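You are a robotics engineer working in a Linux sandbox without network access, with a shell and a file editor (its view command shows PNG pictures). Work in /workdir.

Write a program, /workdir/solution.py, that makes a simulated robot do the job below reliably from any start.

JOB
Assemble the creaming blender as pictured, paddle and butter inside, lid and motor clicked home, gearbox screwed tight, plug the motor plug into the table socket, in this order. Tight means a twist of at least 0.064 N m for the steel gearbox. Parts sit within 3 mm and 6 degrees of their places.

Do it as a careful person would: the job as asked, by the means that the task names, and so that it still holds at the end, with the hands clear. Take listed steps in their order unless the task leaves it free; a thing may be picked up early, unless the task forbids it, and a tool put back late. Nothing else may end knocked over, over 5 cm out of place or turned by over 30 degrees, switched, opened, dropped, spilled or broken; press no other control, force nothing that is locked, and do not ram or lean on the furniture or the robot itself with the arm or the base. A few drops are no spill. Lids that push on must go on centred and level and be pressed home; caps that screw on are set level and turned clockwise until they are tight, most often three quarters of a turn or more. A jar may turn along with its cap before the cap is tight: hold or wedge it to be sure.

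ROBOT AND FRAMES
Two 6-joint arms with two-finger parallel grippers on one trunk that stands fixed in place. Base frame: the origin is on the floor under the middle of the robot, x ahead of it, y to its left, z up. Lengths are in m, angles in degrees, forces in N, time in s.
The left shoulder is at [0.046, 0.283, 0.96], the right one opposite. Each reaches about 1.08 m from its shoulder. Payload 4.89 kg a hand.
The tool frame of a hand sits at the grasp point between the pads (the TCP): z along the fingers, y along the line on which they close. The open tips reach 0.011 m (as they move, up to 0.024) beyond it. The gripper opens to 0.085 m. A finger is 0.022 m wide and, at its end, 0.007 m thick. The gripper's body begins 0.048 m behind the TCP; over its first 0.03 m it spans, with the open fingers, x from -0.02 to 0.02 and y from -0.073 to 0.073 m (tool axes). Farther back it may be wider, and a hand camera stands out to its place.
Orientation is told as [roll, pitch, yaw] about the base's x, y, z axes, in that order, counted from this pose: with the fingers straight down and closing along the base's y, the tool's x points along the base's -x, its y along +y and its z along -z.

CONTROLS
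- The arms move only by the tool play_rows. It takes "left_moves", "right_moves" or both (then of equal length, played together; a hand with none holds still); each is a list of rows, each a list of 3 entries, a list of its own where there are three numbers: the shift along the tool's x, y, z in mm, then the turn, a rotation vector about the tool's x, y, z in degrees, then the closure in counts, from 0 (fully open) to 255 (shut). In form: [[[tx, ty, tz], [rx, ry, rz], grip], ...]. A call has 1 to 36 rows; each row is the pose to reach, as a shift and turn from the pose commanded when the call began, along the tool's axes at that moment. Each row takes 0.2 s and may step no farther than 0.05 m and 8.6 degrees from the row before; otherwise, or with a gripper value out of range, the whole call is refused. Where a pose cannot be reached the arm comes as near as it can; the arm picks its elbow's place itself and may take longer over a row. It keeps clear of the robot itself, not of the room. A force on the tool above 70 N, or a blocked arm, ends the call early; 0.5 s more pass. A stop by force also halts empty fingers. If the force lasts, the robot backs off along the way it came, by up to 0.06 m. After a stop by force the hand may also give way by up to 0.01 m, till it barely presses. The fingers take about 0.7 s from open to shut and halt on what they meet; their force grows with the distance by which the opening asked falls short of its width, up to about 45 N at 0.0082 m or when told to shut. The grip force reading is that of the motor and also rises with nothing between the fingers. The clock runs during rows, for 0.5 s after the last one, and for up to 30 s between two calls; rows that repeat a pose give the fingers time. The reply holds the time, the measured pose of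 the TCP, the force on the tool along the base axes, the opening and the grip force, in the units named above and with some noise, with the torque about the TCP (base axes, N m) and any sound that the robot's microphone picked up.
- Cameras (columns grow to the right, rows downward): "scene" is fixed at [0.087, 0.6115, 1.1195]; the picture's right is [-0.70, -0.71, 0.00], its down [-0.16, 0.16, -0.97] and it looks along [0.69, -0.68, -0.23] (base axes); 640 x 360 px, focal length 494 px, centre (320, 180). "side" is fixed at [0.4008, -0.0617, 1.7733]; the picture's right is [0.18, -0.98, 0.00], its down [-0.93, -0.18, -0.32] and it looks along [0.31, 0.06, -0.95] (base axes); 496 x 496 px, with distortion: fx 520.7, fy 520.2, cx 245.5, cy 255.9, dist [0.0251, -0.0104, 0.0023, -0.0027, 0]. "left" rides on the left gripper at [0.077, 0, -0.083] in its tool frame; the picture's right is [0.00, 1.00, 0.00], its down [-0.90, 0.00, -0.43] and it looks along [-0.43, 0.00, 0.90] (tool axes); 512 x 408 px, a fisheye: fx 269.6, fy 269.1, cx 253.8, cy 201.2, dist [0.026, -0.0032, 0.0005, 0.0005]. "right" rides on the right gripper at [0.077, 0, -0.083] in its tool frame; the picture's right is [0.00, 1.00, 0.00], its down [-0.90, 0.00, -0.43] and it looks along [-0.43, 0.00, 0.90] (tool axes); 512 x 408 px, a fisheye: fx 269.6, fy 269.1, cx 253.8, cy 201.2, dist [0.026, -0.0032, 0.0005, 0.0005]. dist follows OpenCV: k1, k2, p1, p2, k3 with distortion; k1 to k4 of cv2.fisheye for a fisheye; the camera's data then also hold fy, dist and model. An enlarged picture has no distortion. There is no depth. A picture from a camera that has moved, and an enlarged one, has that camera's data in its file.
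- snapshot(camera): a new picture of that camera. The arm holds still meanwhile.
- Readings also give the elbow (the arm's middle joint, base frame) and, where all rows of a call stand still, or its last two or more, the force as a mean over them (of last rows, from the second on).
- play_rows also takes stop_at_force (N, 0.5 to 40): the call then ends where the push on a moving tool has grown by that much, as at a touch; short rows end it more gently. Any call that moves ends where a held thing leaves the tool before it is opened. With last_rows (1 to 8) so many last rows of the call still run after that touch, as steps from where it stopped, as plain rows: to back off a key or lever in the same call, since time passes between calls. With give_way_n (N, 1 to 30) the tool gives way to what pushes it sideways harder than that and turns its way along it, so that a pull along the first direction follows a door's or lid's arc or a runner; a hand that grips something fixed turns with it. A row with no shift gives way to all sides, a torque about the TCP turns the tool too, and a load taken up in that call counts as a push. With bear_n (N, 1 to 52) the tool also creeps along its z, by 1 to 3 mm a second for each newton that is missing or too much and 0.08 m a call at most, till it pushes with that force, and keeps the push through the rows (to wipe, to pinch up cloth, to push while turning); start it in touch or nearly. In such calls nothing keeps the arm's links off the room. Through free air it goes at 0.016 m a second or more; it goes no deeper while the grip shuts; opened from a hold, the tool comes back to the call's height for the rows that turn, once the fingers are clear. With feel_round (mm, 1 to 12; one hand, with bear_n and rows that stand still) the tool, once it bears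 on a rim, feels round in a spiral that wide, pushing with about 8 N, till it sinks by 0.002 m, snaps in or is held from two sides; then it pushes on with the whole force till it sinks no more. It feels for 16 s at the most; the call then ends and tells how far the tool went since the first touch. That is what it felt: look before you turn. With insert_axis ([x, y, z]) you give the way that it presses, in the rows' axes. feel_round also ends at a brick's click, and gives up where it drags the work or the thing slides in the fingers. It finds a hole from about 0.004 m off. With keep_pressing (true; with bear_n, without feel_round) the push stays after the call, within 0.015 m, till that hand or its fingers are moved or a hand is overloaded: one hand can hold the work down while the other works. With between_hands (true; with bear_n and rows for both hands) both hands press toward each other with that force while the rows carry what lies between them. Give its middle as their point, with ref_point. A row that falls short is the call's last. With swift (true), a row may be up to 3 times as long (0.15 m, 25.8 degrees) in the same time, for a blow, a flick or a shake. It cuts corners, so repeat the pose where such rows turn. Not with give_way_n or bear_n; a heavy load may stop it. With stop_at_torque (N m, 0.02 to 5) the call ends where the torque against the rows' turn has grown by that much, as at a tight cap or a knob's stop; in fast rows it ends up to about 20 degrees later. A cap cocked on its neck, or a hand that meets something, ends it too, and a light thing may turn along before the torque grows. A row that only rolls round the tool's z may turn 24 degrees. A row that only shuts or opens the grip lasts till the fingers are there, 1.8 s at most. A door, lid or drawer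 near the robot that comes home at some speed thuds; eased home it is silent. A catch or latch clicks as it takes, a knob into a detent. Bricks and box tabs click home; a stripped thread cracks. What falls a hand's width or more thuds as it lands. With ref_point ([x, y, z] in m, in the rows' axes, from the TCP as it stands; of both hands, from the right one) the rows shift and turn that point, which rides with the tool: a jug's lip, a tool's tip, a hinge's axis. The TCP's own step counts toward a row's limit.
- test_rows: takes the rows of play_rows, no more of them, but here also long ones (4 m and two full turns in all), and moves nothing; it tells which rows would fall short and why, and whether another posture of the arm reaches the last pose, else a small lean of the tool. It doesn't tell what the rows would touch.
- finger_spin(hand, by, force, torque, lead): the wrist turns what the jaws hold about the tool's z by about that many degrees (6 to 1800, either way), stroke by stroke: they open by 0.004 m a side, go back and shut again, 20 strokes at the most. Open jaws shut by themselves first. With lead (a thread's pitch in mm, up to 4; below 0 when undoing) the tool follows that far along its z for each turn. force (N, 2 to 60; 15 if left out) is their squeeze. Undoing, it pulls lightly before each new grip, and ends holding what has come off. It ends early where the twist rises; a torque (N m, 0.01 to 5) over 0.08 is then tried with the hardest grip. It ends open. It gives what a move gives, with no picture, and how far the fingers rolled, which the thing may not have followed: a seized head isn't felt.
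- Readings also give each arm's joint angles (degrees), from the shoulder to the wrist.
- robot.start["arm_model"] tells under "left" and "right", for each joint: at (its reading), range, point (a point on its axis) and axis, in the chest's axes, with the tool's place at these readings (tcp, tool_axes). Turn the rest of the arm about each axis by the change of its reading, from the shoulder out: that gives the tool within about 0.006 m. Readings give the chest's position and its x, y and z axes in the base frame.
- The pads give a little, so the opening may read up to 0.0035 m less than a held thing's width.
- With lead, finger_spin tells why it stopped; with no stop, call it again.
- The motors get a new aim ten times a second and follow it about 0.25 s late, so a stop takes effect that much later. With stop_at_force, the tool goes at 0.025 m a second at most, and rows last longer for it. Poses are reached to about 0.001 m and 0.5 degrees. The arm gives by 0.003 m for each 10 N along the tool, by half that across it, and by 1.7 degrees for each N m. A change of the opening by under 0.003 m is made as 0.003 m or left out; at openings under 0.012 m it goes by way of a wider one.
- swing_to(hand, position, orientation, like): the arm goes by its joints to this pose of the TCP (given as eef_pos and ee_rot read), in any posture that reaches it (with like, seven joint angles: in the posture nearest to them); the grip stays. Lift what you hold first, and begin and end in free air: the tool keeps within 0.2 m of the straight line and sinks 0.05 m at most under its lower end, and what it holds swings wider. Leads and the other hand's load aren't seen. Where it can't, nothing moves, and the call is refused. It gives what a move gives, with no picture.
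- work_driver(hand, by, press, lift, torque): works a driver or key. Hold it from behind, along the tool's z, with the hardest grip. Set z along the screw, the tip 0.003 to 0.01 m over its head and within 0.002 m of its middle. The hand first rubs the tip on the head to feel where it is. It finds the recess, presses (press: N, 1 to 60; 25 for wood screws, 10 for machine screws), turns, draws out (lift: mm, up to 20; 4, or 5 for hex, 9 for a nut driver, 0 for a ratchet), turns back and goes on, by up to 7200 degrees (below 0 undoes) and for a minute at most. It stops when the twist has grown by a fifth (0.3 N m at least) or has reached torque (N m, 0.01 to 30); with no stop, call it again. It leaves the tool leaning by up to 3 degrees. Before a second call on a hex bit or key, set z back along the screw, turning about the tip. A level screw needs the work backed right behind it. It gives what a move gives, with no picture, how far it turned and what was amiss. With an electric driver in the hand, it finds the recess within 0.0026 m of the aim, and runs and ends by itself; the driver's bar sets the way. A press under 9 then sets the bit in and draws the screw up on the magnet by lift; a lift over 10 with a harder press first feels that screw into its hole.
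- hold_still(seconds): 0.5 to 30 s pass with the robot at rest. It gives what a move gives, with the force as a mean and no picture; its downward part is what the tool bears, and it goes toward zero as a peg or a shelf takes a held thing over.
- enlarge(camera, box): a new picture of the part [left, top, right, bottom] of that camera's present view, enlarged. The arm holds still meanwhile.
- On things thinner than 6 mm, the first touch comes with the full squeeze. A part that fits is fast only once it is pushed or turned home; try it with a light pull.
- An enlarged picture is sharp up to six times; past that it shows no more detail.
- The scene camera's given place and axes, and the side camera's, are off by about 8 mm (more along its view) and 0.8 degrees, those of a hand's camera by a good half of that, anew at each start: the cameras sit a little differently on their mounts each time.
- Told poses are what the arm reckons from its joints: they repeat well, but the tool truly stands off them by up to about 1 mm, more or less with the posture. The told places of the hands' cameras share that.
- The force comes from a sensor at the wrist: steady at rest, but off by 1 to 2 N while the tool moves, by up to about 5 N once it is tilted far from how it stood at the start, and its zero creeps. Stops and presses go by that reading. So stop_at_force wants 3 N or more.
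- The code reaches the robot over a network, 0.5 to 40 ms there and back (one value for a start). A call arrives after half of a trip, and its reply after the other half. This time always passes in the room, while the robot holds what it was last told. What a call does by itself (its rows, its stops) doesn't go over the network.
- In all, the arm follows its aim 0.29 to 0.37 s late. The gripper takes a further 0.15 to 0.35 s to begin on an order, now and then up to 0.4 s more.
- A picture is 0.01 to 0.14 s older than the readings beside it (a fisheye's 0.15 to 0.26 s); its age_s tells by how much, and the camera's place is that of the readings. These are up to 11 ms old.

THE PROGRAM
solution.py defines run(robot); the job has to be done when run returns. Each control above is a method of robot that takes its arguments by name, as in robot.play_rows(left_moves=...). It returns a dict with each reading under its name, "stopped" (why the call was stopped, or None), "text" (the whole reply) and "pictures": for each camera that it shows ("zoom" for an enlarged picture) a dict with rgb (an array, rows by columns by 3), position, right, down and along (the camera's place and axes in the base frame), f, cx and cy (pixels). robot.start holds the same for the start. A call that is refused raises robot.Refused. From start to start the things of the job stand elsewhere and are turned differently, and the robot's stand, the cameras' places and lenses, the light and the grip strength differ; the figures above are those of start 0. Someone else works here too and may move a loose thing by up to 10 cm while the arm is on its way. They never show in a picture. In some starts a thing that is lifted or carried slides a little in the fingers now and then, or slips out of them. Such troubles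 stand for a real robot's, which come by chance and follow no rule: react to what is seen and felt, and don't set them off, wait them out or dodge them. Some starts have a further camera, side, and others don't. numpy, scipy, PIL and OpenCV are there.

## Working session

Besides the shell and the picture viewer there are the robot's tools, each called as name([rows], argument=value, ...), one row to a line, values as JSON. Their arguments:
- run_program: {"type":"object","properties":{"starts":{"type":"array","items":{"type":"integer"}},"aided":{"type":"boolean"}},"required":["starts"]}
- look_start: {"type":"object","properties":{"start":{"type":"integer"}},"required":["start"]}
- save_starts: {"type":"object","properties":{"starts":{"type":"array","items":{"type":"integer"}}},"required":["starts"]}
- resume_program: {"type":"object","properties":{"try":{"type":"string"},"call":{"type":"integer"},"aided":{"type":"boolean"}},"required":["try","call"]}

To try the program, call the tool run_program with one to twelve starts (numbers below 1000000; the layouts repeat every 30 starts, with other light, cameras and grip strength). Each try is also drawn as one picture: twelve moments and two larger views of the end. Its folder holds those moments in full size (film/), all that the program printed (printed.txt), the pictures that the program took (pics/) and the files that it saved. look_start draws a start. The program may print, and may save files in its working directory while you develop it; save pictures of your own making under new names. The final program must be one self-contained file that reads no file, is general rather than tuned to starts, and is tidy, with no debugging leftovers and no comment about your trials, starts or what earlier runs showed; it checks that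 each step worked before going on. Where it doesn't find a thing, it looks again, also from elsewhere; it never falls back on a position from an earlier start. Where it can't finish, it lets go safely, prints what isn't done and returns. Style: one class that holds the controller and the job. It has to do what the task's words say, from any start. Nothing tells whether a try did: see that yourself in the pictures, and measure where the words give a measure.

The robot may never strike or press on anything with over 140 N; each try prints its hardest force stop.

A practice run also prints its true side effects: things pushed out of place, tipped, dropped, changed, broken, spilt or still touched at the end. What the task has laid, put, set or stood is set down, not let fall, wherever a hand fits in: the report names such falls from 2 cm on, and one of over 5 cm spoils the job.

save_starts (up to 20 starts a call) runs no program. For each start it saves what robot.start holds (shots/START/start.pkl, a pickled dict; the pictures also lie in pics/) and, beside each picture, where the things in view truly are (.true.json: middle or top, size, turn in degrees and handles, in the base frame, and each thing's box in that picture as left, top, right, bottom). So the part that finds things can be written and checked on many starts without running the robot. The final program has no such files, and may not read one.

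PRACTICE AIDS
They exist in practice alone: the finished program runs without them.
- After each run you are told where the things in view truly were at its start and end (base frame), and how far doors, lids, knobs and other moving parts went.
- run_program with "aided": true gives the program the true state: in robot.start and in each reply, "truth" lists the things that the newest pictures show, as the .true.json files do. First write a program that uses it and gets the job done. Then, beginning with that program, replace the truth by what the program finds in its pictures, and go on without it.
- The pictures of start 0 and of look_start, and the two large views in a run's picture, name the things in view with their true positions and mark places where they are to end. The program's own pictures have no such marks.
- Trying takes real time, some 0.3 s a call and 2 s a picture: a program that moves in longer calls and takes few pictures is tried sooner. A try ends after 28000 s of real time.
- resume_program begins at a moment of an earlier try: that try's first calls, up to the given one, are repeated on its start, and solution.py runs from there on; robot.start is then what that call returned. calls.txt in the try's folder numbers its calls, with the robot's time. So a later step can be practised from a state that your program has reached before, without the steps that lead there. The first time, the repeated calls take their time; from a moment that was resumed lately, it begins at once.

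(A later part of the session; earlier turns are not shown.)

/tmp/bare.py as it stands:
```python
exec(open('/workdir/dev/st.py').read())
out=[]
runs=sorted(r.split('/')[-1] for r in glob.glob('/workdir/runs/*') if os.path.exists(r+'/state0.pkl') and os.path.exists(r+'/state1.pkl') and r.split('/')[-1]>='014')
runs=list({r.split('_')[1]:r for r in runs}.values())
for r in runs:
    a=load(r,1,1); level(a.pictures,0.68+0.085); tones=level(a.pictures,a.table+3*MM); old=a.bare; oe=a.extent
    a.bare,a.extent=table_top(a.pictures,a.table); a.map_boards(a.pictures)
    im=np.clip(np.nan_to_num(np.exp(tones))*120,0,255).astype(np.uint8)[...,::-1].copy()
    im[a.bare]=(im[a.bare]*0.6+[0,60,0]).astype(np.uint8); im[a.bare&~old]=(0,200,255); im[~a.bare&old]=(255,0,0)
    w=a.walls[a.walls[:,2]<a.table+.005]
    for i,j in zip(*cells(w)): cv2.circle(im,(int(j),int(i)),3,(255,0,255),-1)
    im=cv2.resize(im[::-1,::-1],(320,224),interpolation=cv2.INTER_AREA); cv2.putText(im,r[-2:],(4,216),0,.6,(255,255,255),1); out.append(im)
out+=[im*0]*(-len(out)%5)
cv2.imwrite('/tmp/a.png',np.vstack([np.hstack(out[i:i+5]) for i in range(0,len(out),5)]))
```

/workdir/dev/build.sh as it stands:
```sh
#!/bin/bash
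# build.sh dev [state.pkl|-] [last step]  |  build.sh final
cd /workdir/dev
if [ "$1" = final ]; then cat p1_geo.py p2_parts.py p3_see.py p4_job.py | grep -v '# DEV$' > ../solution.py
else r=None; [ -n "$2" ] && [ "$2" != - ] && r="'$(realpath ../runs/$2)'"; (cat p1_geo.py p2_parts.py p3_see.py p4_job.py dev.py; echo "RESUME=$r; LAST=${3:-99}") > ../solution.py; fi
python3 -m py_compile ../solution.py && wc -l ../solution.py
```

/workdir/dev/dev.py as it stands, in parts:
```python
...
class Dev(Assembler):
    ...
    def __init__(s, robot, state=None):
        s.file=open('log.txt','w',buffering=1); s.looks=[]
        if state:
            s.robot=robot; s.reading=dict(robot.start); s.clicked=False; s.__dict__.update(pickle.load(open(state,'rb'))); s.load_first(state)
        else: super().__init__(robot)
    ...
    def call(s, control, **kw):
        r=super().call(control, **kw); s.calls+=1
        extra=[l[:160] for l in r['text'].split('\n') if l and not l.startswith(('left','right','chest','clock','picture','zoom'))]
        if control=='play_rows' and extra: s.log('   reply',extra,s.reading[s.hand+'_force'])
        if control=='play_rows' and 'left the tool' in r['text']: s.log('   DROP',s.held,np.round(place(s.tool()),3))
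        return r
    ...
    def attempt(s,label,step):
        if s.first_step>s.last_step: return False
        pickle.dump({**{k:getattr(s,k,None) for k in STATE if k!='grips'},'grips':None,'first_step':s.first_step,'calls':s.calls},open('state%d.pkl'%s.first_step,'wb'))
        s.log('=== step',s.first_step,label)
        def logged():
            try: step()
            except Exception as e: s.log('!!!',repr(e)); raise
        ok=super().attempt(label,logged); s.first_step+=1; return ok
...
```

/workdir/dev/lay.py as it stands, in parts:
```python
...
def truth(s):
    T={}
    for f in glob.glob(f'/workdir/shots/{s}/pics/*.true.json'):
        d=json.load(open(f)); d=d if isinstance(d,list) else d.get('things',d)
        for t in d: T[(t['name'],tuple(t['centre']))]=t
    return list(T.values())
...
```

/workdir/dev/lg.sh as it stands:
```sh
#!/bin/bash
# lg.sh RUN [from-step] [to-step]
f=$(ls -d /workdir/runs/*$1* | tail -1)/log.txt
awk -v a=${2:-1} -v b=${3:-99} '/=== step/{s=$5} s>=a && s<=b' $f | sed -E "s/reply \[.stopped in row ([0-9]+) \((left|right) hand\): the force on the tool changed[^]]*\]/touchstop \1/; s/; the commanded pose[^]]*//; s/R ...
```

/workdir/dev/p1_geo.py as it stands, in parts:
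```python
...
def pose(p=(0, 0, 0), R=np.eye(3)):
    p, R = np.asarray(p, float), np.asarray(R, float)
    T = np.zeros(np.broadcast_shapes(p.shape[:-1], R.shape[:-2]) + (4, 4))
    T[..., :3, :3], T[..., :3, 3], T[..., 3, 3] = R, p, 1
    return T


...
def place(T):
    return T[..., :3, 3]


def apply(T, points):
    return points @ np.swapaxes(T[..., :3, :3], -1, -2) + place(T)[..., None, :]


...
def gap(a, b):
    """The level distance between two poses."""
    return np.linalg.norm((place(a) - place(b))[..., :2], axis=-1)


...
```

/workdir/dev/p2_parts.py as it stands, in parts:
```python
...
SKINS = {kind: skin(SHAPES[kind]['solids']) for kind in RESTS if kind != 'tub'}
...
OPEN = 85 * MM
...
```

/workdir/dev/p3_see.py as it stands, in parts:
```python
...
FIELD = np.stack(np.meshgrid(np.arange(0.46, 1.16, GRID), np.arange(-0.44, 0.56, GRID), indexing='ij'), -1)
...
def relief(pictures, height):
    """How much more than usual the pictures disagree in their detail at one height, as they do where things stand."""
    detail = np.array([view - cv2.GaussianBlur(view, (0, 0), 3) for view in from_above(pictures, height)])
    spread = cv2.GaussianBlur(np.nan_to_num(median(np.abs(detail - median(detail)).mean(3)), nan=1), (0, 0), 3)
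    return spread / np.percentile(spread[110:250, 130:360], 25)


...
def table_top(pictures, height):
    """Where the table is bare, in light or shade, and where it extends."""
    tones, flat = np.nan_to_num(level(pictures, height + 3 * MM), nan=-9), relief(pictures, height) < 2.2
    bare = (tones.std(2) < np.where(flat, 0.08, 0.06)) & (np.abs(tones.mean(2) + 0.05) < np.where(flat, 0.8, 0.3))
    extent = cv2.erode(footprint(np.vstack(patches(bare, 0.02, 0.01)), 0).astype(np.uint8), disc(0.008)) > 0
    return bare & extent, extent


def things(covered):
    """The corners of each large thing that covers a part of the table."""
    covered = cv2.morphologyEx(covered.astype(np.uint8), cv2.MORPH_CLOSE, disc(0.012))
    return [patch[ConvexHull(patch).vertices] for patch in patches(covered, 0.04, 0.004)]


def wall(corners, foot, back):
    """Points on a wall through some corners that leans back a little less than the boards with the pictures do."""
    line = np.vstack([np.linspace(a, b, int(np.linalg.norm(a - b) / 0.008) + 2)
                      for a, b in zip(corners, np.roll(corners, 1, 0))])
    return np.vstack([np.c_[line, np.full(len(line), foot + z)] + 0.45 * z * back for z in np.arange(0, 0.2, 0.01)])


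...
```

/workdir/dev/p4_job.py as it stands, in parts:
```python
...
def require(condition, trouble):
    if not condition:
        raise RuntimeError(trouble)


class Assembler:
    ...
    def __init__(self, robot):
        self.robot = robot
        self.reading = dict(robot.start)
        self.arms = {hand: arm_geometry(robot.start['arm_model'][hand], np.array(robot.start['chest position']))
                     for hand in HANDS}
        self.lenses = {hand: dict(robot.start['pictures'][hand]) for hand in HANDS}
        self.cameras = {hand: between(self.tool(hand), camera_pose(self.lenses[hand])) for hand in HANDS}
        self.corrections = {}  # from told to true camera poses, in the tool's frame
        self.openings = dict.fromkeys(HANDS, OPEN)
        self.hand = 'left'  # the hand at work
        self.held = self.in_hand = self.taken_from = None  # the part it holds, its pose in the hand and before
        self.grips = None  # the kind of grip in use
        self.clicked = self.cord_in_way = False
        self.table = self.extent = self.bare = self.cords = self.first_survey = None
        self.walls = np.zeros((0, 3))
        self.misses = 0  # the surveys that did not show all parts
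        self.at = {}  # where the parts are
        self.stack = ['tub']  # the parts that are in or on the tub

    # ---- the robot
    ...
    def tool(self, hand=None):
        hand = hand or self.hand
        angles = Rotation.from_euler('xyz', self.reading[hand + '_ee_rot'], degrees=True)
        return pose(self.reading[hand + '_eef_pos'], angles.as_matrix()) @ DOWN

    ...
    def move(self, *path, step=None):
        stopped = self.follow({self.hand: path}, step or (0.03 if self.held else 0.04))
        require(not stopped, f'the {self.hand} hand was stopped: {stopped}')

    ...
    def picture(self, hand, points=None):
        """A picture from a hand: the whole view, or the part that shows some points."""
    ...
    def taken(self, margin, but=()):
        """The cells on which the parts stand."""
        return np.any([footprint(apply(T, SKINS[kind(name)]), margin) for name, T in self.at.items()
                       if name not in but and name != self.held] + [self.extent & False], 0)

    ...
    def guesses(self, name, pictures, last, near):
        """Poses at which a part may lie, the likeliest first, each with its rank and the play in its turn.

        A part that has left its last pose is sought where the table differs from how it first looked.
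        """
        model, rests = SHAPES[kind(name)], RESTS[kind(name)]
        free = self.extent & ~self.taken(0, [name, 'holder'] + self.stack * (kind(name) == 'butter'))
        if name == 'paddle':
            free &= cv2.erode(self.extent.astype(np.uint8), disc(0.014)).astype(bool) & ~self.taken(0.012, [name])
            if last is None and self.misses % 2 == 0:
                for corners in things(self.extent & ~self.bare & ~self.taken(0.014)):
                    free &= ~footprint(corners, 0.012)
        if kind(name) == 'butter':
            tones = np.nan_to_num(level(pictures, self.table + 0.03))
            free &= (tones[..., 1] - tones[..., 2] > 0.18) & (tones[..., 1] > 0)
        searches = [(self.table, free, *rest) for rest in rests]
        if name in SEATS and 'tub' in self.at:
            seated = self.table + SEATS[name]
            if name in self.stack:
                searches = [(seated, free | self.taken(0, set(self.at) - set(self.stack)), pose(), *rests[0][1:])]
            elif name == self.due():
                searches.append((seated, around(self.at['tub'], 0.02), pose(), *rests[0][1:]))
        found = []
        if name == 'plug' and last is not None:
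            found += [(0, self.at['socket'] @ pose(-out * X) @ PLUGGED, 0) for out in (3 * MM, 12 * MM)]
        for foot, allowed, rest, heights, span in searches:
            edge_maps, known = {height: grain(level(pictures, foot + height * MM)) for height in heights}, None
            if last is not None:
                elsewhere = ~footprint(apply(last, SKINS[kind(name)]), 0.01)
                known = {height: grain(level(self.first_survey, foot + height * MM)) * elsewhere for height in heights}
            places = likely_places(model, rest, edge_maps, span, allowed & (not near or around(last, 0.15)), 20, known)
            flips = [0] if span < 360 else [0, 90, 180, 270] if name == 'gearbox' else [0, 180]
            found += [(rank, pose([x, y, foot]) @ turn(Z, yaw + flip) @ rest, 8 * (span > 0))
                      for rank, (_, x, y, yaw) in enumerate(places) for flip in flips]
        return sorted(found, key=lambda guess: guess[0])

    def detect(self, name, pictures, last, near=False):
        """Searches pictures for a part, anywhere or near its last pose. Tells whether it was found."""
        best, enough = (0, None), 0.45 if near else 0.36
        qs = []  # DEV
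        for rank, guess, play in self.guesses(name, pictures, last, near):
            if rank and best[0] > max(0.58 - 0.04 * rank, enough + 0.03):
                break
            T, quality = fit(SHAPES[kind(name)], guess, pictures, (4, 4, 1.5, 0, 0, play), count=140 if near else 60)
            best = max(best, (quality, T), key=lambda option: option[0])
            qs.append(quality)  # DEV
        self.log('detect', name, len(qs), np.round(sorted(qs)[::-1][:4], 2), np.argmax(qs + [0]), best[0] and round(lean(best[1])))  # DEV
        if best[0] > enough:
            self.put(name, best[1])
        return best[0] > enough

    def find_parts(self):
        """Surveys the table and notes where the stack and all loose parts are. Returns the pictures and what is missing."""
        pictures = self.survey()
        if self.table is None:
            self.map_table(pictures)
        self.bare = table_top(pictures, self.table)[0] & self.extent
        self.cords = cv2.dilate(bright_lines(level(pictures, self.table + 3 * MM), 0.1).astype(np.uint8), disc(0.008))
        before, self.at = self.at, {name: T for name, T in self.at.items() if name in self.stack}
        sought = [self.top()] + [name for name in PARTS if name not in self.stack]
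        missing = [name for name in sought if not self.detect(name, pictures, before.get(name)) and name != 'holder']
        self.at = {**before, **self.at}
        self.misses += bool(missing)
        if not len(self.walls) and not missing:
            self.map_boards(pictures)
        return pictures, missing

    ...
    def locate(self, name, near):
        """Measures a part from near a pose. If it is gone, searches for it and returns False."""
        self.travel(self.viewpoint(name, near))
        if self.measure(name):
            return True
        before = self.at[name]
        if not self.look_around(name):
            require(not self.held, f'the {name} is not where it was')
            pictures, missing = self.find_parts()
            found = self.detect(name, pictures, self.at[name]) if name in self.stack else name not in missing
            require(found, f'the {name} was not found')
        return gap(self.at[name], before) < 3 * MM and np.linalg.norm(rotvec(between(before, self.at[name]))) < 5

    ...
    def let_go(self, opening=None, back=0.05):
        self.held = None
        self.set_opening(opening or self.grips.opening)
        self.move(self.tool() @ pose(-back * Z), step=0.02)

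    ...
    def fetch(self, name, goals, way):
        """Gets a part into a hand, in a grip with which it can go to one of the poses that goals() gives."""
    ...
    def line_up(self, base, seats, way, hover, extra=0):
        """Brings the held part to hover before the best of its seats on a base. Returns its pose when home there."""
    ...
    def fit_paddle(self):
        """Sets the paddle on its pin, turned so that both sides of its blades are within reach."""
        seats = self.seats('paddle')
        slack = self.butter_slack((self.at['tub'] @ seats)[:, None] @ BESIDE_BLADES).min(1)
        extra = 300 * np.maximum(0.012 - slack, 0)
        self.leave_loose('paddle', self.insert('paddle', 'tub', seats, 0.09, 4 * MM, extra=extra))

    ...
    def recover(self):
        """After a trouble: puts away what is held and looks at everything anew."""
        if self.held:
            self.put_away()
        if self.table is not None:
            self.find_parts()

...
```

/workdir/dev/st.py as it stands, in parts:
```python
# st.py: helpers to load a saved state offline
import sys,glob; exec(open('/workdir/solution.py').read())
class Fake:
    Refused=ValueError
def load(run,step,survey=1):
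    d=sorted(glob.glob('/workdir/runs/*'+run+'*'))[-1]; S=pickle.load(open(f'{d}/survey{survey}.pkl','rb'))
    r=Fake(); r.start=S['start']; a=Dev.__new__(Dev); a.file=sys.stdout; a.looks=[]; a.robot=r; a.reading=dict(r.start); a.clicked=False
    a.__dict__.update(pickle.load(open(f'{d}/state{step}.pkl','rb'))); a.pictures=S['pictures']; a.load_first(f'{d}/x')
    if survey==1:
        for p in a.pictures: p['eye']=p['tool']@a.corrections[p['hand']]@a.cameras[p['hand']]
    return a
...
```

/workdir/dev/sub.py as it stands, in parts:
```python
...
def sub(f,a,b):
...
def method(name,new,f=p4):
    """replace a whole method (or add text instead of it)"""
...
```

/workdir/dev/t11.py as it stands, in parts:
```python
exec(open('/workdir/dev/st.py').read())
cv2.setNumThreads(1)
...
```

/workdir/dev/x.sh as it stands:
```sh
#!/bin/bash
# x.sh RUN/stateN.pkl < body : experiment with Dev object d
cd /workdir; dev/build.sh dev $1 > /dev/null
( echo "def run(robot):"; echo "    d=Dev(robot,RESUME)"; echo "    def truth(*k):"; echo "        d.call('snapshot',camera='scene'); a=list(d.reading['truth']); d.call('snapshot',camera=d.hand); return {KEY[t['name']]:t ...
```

View /tmp/a.png

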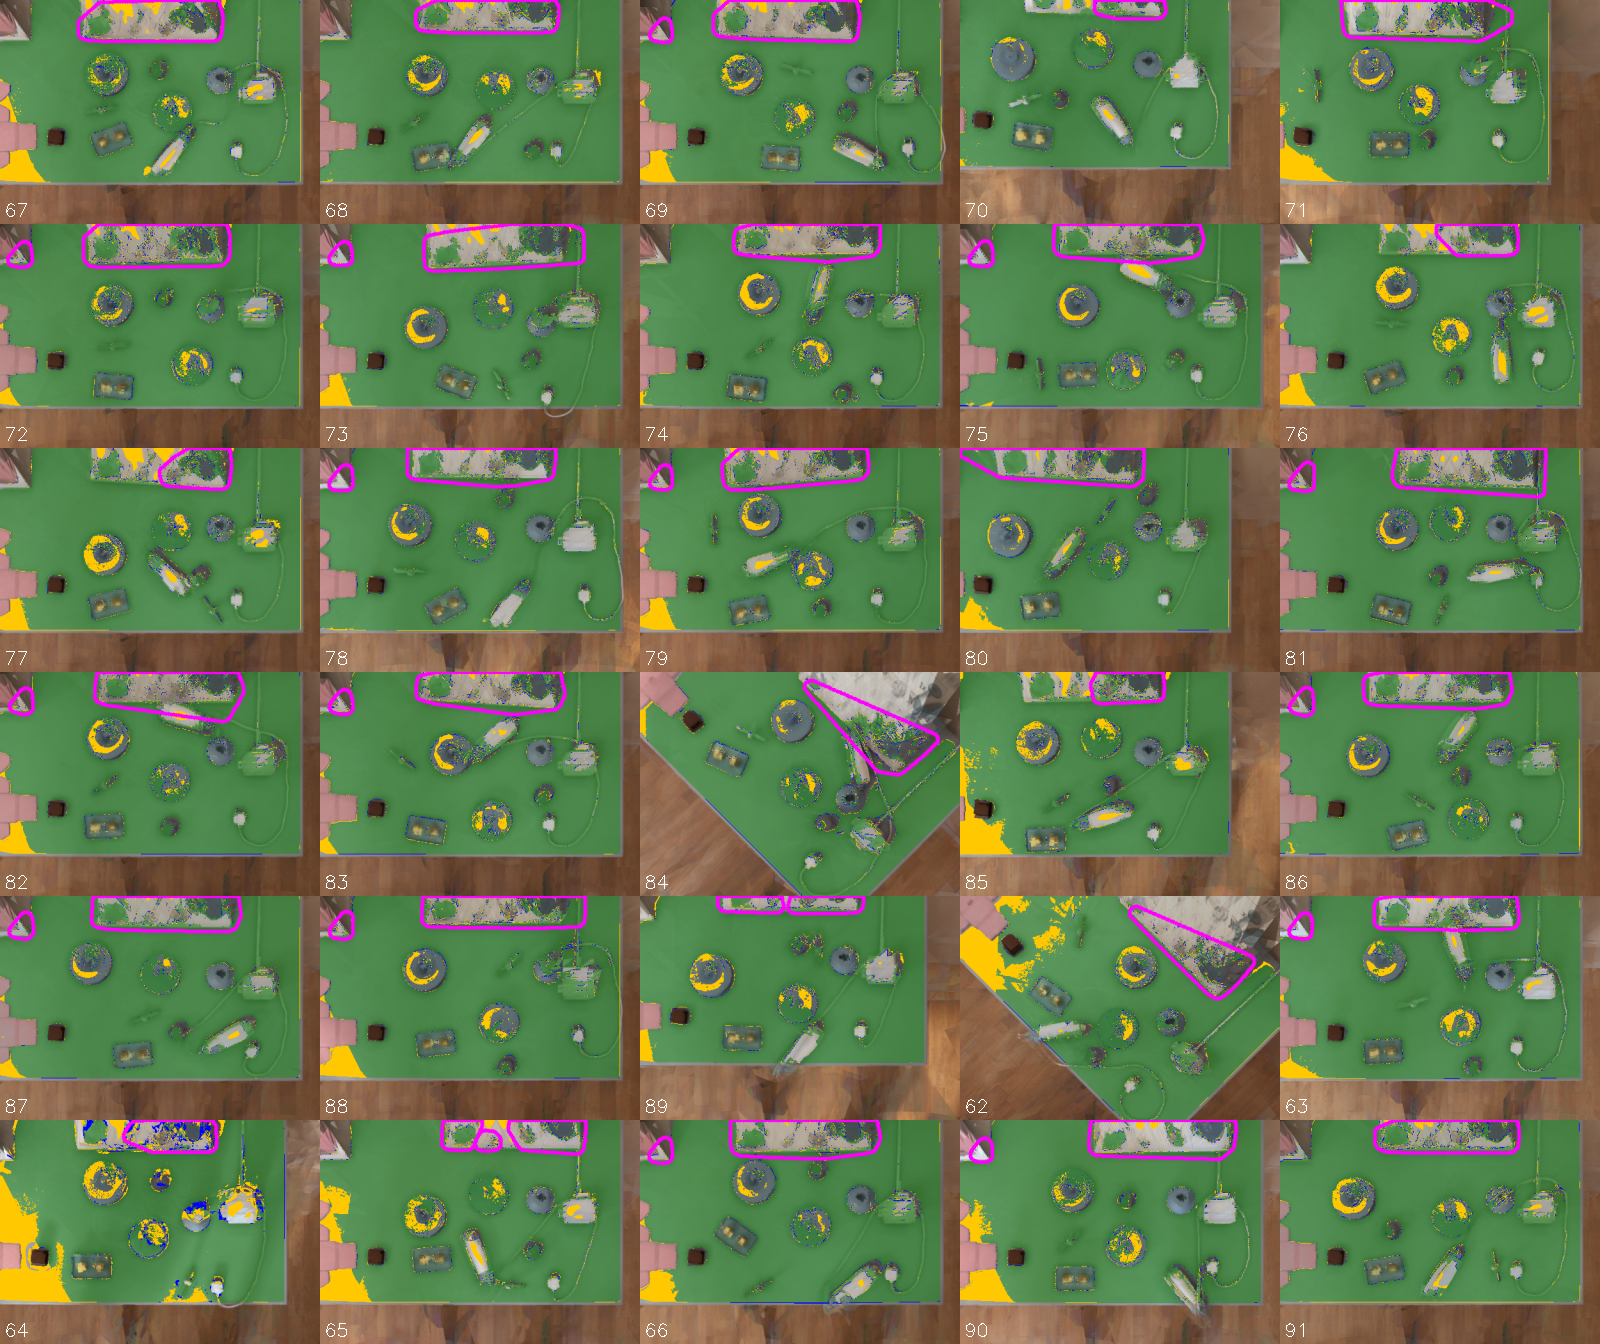

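```bash
cd /workdir; python3 - <<'E'
exec(open('/workdir/dev/sub.py').read())
method('map_boards','''
    def others(self, where=True):
        """The corners of the large things on the table that are no parts."""
        return things(where & self.extent & ~self.bare & ~self.taken(0.014))

    def map_boards(self):
        """Notes the boards that lean at the back of the table, well behind the socket."""
        back = self.at['socket'][:3, 0]
        boards = self.others((FIELD - place(self.at['socket'])[:2]) @ back[:2] > 0.17)
        self.walls = np.vstack([self.walls] + [wall(corners, self.table, back) for corners in boards])
''')
sub(p4,"self.map_boards(pictures)","self.map_boards()")
sub(p4,"for corners in things(self.extent & ~self.bare & ~self.taken(0.014)):","for corners in self.others():")
sub(p3,"relief(pictures, height) < 2.2","relief(pictures, height) < 1.7")
sub('/tmp/bare.py',"a.map_boards(a.pictures)","a.walls=a.walls[:0]; a.map_boards()")
E
dev/build.sh dev; python3 /tmp/bare.py
```

```text
1638 ../solution.py
```

View /tmp/a.png

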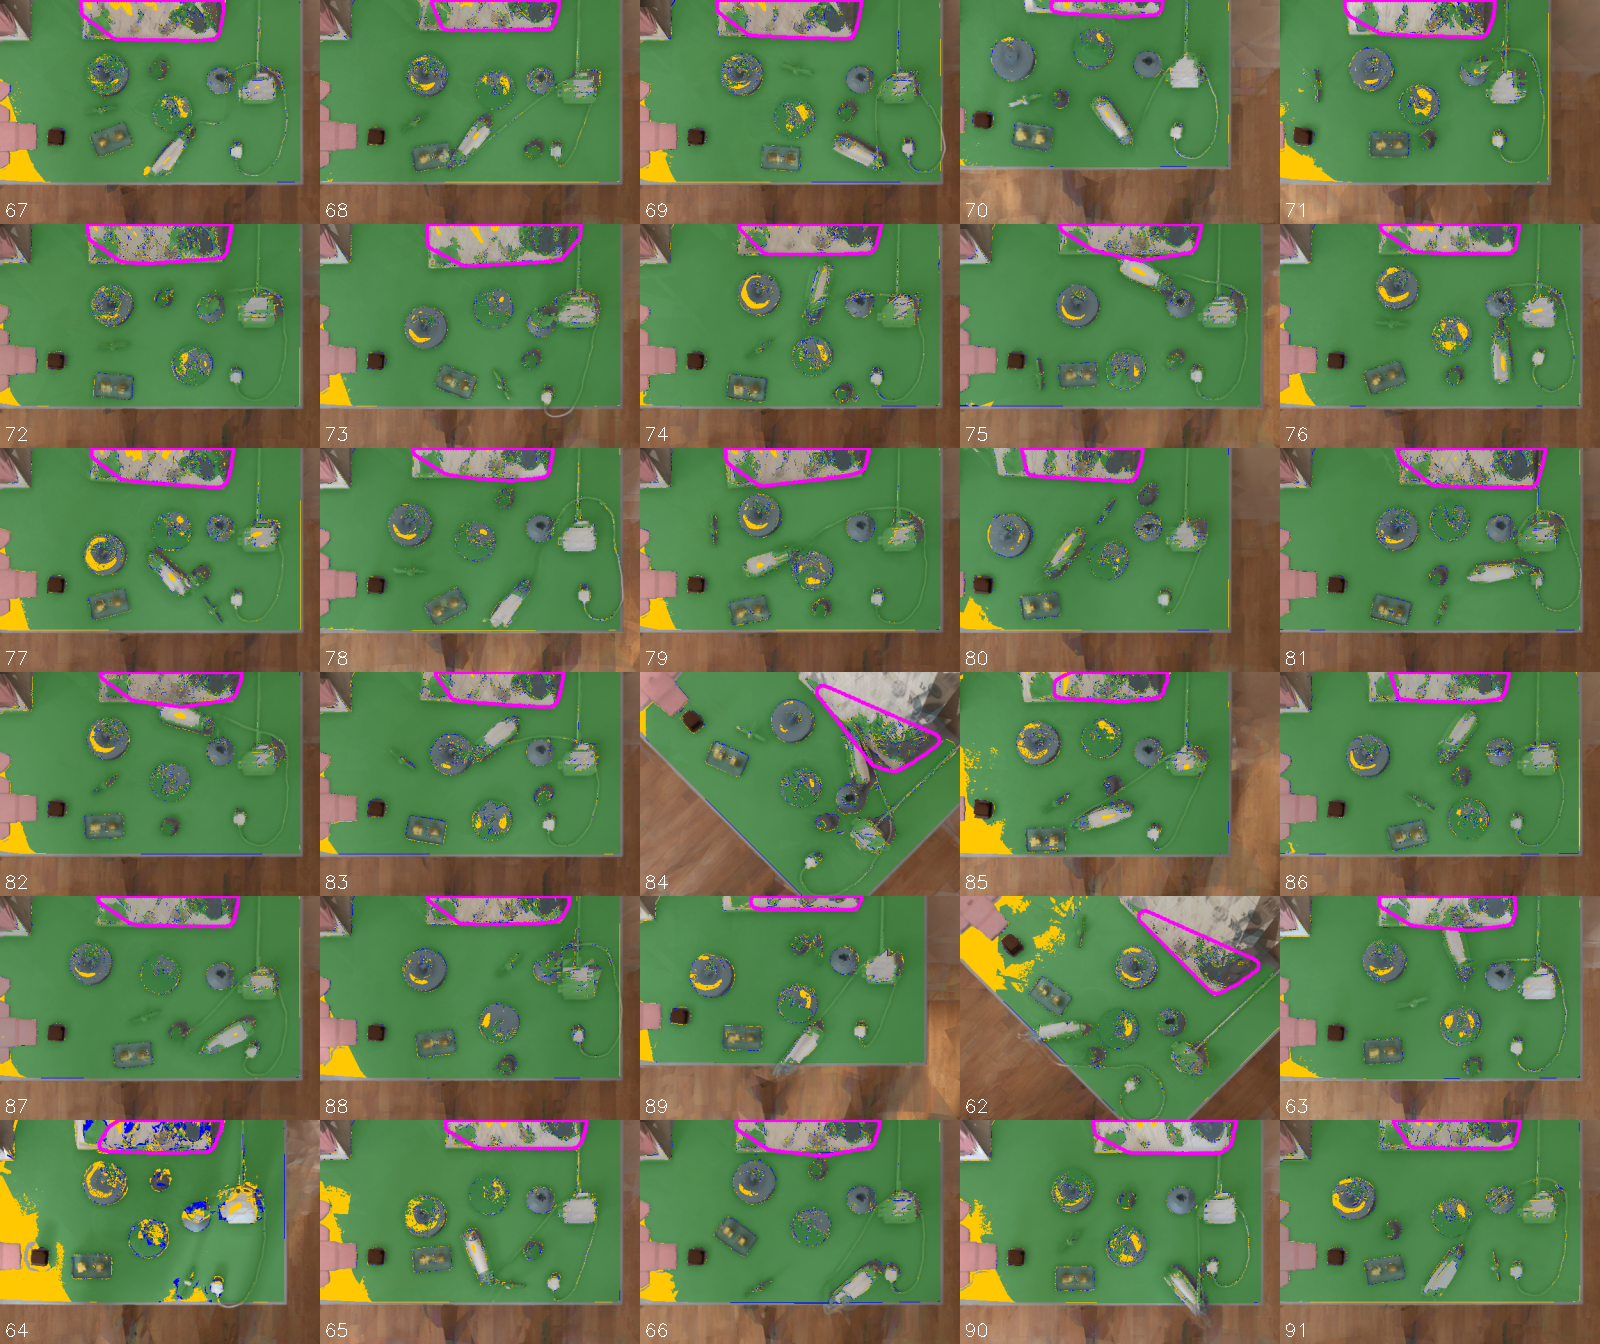

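```bash
cd /workdir; python3 - <<'E'
exec(open('/workdir/dev/sub.py').read())
sub(p4,"""            if last is not None:
                elsewhere""","""            if near or last is not None and self.misses % 2 == 0:
                elsewhere""")
sub(p4,"""        A part that has left its last pose is sought where the table differs from how it first looked.
""","""        Away from its last pose, it is sought where the table differs from how it first looked. After a miss, it is
        sought anywhere.
""")
sub(p4,"""            best = max(best, (quality, T), key=lambda option: option[0])
            qs.append""","""            quality -= 0.1 * (name in self.gone and gap(T, self.gone[name]) < 0.02)
            best = max(best, (quality, T), key=lambda option: option[0])
            qs.append""")
sub(p4,"""            require(not self.held, f'the {name} is not where it was')
""","""            require(not self.held, f'the {name} is not where it was')
            if name not in self.stack:
                self.gone[name] = before
""")
sub(p4,"""        self.at = {}  # where the parts are
""","""        self.at = {}  # where the parts are
        self.gone = {}  # where a close look did not find them
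""")
sub('/workdir/dev/dev.py',"s.clicked=False; s.__dict__","s.clicked=False; s.gone={}; s.__dict__")
sub('/workdir/dev/st.py',"a.clicked=False","a.clicked=False; a.gone={}")
E
dev/x.sh 024_start90/state2.pkl <<'E'
import itertools
seats=d.seats('paddle')
d.fetch('paddle',lambda:d.at['tub']@seats,-Z)
home=d.line_up('tub',seats,-Z,0.09)
print(d.calls)
d.move(pose([0.012,0.016,0])@d.tool())
d.let_go(OPEN); d.call('hold_still',seconds=2); print(truth('paddle','tub'),d.calls)
d.picture(d.hand,apply(d.at['tub'],SKINS['tub']))
d.attempt('fit',lambda:(d.recover(),d.fit_paddle()))
E
python3 -c "
import pickle
for i in range(10): print(i,pickle.load(open('/workdir/runs/024_start90/state%d.pkl'%i,'rb'))['calls'],end='; ')"
```

```text
0 0; 1 19; 2 19; 3 38; 4 58; 5 78; 6 96; 7 113; 8 125; 9 144; 
```

resume_program(try="024_start90", call=19, aided=true)

```text
start 90: the program ran to its end; ended at 831 s after 292 calls; force stops 0; side effects: none; picture: runs/025_start90/film.png
truly, at the start (base frame, m): round creaming tub middle [0.766, 0.04, 0.782], turned -86.0 degrees; creaming paddle middle [0.78, 0.215, 0.786], turned -49.0 degrees; butter cube middle [0.664, 0.228, 0.757], turned -84.0 degrees; butter cube middle [0.665, 0.174, 0.757], turned -93.0 degrees; creaming tub lid middle [0.936, 0.209, 0.757], turned -83.0 degrees; steel gearbox middle [0.907, 0.041, 0.763], turned 100.0 degrees; blender motor middle [0.627, -0.147, 0.765], turned -62.0 degrees; motor plug middle [0.711, -0.225, 0.749], turned -82.0 degrees; table socket middle [0.846, -0.245, 0.784], turned -90.0 degrees; motor cord middle [0.742, -0.247, 0.751]; butter plate middle [0.664, 0.201, 0.744], turned -89.0 degrees
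truly, at the end (base frame, m): round creaming tub middle [0.766, 0.04, 0.782], turned -86.0 degrees; creaming paddle middle [0.801, 0.046, 0.814], turned -55.0 degrees; butter cube middle [0.664, 0.228, 0.757], turned -84.0 degrees; butter cube middle [0.665, 0.174, 0.757], turned -93.0 degrees; creaming tub lid middle [0.936, 0.209, 0.757], turned -83.0 degrees; steel gearbox middle [0.907, 0.041, 0.763], turned 100.0 degrees; blender motor middle [0.627, -0.147, 0.765], turned -62.0 degrees; motor plug middle [0.711, -0.225, 0.749], turned -82.0 degrees; table socket middle [0.846, -0.245, 0.784], turned -90.0 degrees; pink cake box right lid wing middle [0.876, 0.557, 0.741], turned to 0.0 degrees (shut 90.0, open 0.0); cake box leaflet middle [1.132, 0.676, 0.873], turned -89.0 degrees; pink cake box tuck flap middle [0.945, 0.675, 0.741], turned to -0.0 degrees (shut 90.0, open 0.0); pink cake box lid middle [0.877, 0.675, 0.741], turned to -0.0 degrees (shut 90.0, open 0.0); pink cake box right back ear middle [0.804, 0.551, 0.741], turned to 0.0 degrees (shut 90.0, open 0.0); pink cake box back wall middle [0.806, 0.675, 0.741], turned to -0.0 degrees (shut 90.0, open 0.0); pink cake box right wall top middle [0.733, 0.505, 0.741], turned to -0.0 degrees (shut 90.0, open 0.0)
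truly, parts that move: pink cake box right inner wall turns from 90 (shut) to 0 (open) degrees: 0 at the start, 0 to 0 on the way, 0 at the end; pink cake box right wall top turns from 90 (shut) to 0 (open) degrees: -0 at the start, -0 to -0 on the way, -0 at the end; pink cake box right outer wall turns from 90 (shut) to 0 (open) degrees: -0 at the start, -0 to -0 on the way, -0 at the end; pink cake box right front ear turns from 90 (shut) to 0 (open) degrees: -0 at the start, -0 to -0 on the way, -0 at the end; pink cake box right back ear turns from 90 (shut) to 0 (open) degrees: 0 at the start, 0 to 0 on the way, 0 at the end; pink cake box right lid wing turns from 90 (shut) to 0 (open) degrees: 0 at the start, 0 to 0 on the way, 0 at the end; pink cake box tuck flap turns from 90 (shut) to 0 (open) degrees: -0 at the start, -0 to -0 on the way, -0 at the end; pink cake box lid turns from 90 (shut) to 0 (open) degrees: -0 at the start, -0 to -0 on the way, -0 at the end
32
{'tub': {'name': 'round creaming tub', 'centre': [0.766, 0.04, 0.782], 'size': [0.128, 0.128, 0.085], 'yaw': -86.0, 'tilt': 0, 'foot_top_z': [0.74, 0.825]}, 'paddle': {'name': 'creaming paddle', 'centre': [0.801, 0.046, 0.814], 'size': [0.104, 0.024, 0.092], 'yaw': -55.0, 'tilt': 53, 'foot_top_z': [0.744, 0.884]}} 38
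Could not fit: the paddle was not found.
Could not fit: the paddle was not found.
Could not fit: the paddle was not found.
Could not fit: the paddle was not found.
Could not fit: the fingers met something on their way to the paddle.
```

```bash
cd /workdir; dev/lg.sh 025_start90 0 | grep -v -E 'detect (socket|holder|lid|gearbox|motor|plug|butter)'
```

```text
#19 grip paddle 0.86 ('left', ([6., 45., 76., 122., 90., -4.]), 0)
#21 measure paddle q 0.59 moved [0.4 0 0.6] [0 0. 0.1] ERR [-0.4 0 -1.5] tilt 0.0/0
#24 grasp paddle 0.0156 44.6
#25 lifted [0.1, 0.2, -0.8] [-0.03, 0.05, -0.01] [0. 0 1.]
#27 held paddle q 0.62 moved [0.3 0.5 0.1] [0.3 0.7 -0.2] ERR [-0.8 -0.3 -1.2] tilt 0.8/0
#29 measure tub q 0.81 moved [0.4 0.3 1.4] [0. 0 0.] ERR [-0.2 0.2 -0.3] tilt 0.0/0
#31 held paddle q 0.62 moved [0. -0.3 0.1] [0 0. 0.1] ERR [-0.4 -0.1 -1.8] tilt 0.2/1
#31 measure tub q 0.74 moved [0.2 0 -0.2] [0. 0 0.] ERR [0. 0.1 -0.5] tilt 0.0/0
#39 === step 2 fit
#58 survey 12
#58 detect tub 2 [0.53 0.53] 0 0
#58 detect paddle 65 [0.32 0.28 0.27 0.27] 33 94
#58 grip paddle 0.86 ('left', ([6., 45., 76., 122., 90., -3.]), 0)
#60 measure paddle q 0.00 moved [0.2 0. 0. ] [0. 0 -0.5] ERR [-21.2 169. -29.5] tilt 0.0/53
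#63 detect paddle 60 [0.4 0.33 0.26 0.25] 6 0
#82 survey 12
#82 detect tub 1 [0.55] 0 0
#82 detect paddle 65 [0.34 0.33 0.31 0.31] 63 94
#82 !!! ('the paddle was not found')
#101 survey 12
#101 detect tub 3 [0.49 0.48 0.13] 0 0
#101 detect paddle 66 [0.26 0.25 0.25 0.24] 1 94
#120 survey 12
#120 detect tub 1 [0.54] 0 0
#120 detect paddle 65 [0.3 0.29 0.29 0.29] 24 94
#120 grip paddle 0.86 ('left', ([6., 45., 76., 122., 90., -3.]), 0)
#122 measure paddle q 0.00 moved [0. 0.1 0. ] [0. 0. -0.2] ERR [-21.4 169.1 -29.5] tilt 0.0/53
#125 detect paddle 60 [0.38 0.26 0.26 0.26] 3 0
#144 survey 12
#144 detect tub 1 [0.54] 0 0
#144 detect paddle 66 [0.3 0.29 0.25 0.24] 25 94
#144 !!! ('the paddle was not found')
#163 survey 12
#163 detect tub 3 [0.49 0.1 0.09] 0 0
#163 detect paddle 67 [0.36 0.35 0.33 0.32] 9 94
#182 survey 12
#182 detect tub 2 [0.53 0.08] 0 0
#182 detect paddle 66 [0.32 0.28 0.28 0.27] 1 94
#182 grip paddle 0.86 ('left', ([6., 45., 76., 122., 90., -3.]), 0)
#184 measure paddle q 0.00 moved [-0.1 0 0 ] [0. 0 0.5] ERR [-21.5 169. -29.5] tilt 0.0/53
#187 detect paddle 60 [0.39 0.32 0.31 0.31] 6 0
#206 survey 12
#206 detect tub 2 [0.54 0.09] 0 0
#206 detect paddle 65 [0.31 0.31 0.29 0.29] 24 94
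#206 !!! ('the paddle was not found')
#225 survey 12
#225 detect tub 3 [0.47 0.46 0.13] 0 0
#225 detect paddle 67 [0.27 0.26 0.26 0.25] 36 94
#244 survey 12
#244 detect tub 1 [0.54] 0 0
#244 detect paddle 67 [0.31 0.3 0.3 0.3 ] 47 94
#244 grip paddle 0.86 ('left', ([6., 45., 76., 122., 90., -3.]), 0)
#246 measure paddle q 0.00 moved [0.2 0.2 0. ] [0 0 0.5] ERR [-21.2 169.2 -29.4] tilt 0.0/53
#249 detect paddle 60 [0.29 0.25 0.25 0.25] 33 0
#268 survey 12
#268 detect tub 1 [0.55] 0 0
#268 detect paddle 66 [0.32 0.3 0.28 0.27] 41 94
#268 !!! ('the paddle was not found')
#287 survey 12
#287 detect tub 3 [0.48 0.1 0.1 ] 0 0
#287 detect paddle 67 [0.37 0.33 0.31 0.3 ] 13 94
#306 survey 12
#306 detect tub 3 [0.5 0.1 0.09] 0 0
#306 detect paddle 22 [0.41 0.33 0.32 0.3 ] 21 94
#306 grip paddle inf None
#306 grip paddle 2.12 ('left', ([-15., 76., 33., 134., 83., -13.]), 26)
#308 measure paddle q 0.45 moved [-1.1 2.3 -5.4] [-0.1 7.4 -0.3] ERR [265.3 469.8 -72.3] tilt 101.1/53
#310 touchstop 5 [1.1, 0.4, 0.3]
#311 !!! ('the fingers met something on their way to the paddle')
```

```bash
cd /workdir; ls; ls dev; cat dev/build.sh; wc -l dev/p*.py; ls runs | tail -30
```

```text
__pycache__
dev
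pics
runs
shots
solution.py
start0
base.py
build.sh
cal.py
cam.py
dev.py
e1.py
e2.py
e3.py
e4.py
e5.py
e6.py
e7.py
e8.py
fit.py
kin.py
lay.py
lg.sh
lib.py
lk.py
log.txt
m.py
mc.py
old_p4.py
p1_geo.py
p2_parts.py
p3_see.py
p4_job.py
st.py
sub.py
t1.py
t10.py
t11.py
t2.py
t3.py
t4.py
t5.py
t6.py
t7.py
t8.py
t9.py
tune.py
x.sh
#!/bin/bash
# build.sh dev [state.pkl|-] [last step]  |  build.sh final
cd /workdir/dev
if [ "$1" = final ]; then cat p1_geo.py p2_parts.py p3_see.py p4_job.py | grep -v '# DEV$' > ../solution.py
else r=None; [ -n "$2" ] && [ "$2" != - ] && r="'$(realpath ../runs/$2)'"; (cat p1_geo.py p2_parts.py p3_see.py p4_job.py dev.py; echo "RESUME=$r; LAST=${3:-99}") > ../solution.py; fi
python3 -m py_compile ../solution.py && wc -l ../solution.py
  148 dev/p1_geo.py
  188 dev/p2_parts.py
  340 dev/p3_see.py
  908 dev/p4_job.py
 1584 total
015_start79
015_start80
015_start81
015_start82
016_start75
017_start77
018_start81
018_start82
018_start83
018_start84
018_start85
018_start86
018_start87
018_start88
018_start89
019_start82
020_start82
021_start82
022_start82
023_start82
024_start62
024_start63
024_start64
024_start65
024_start66
024_start70
024_start74
024_start90
024_start91
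025_start90
```

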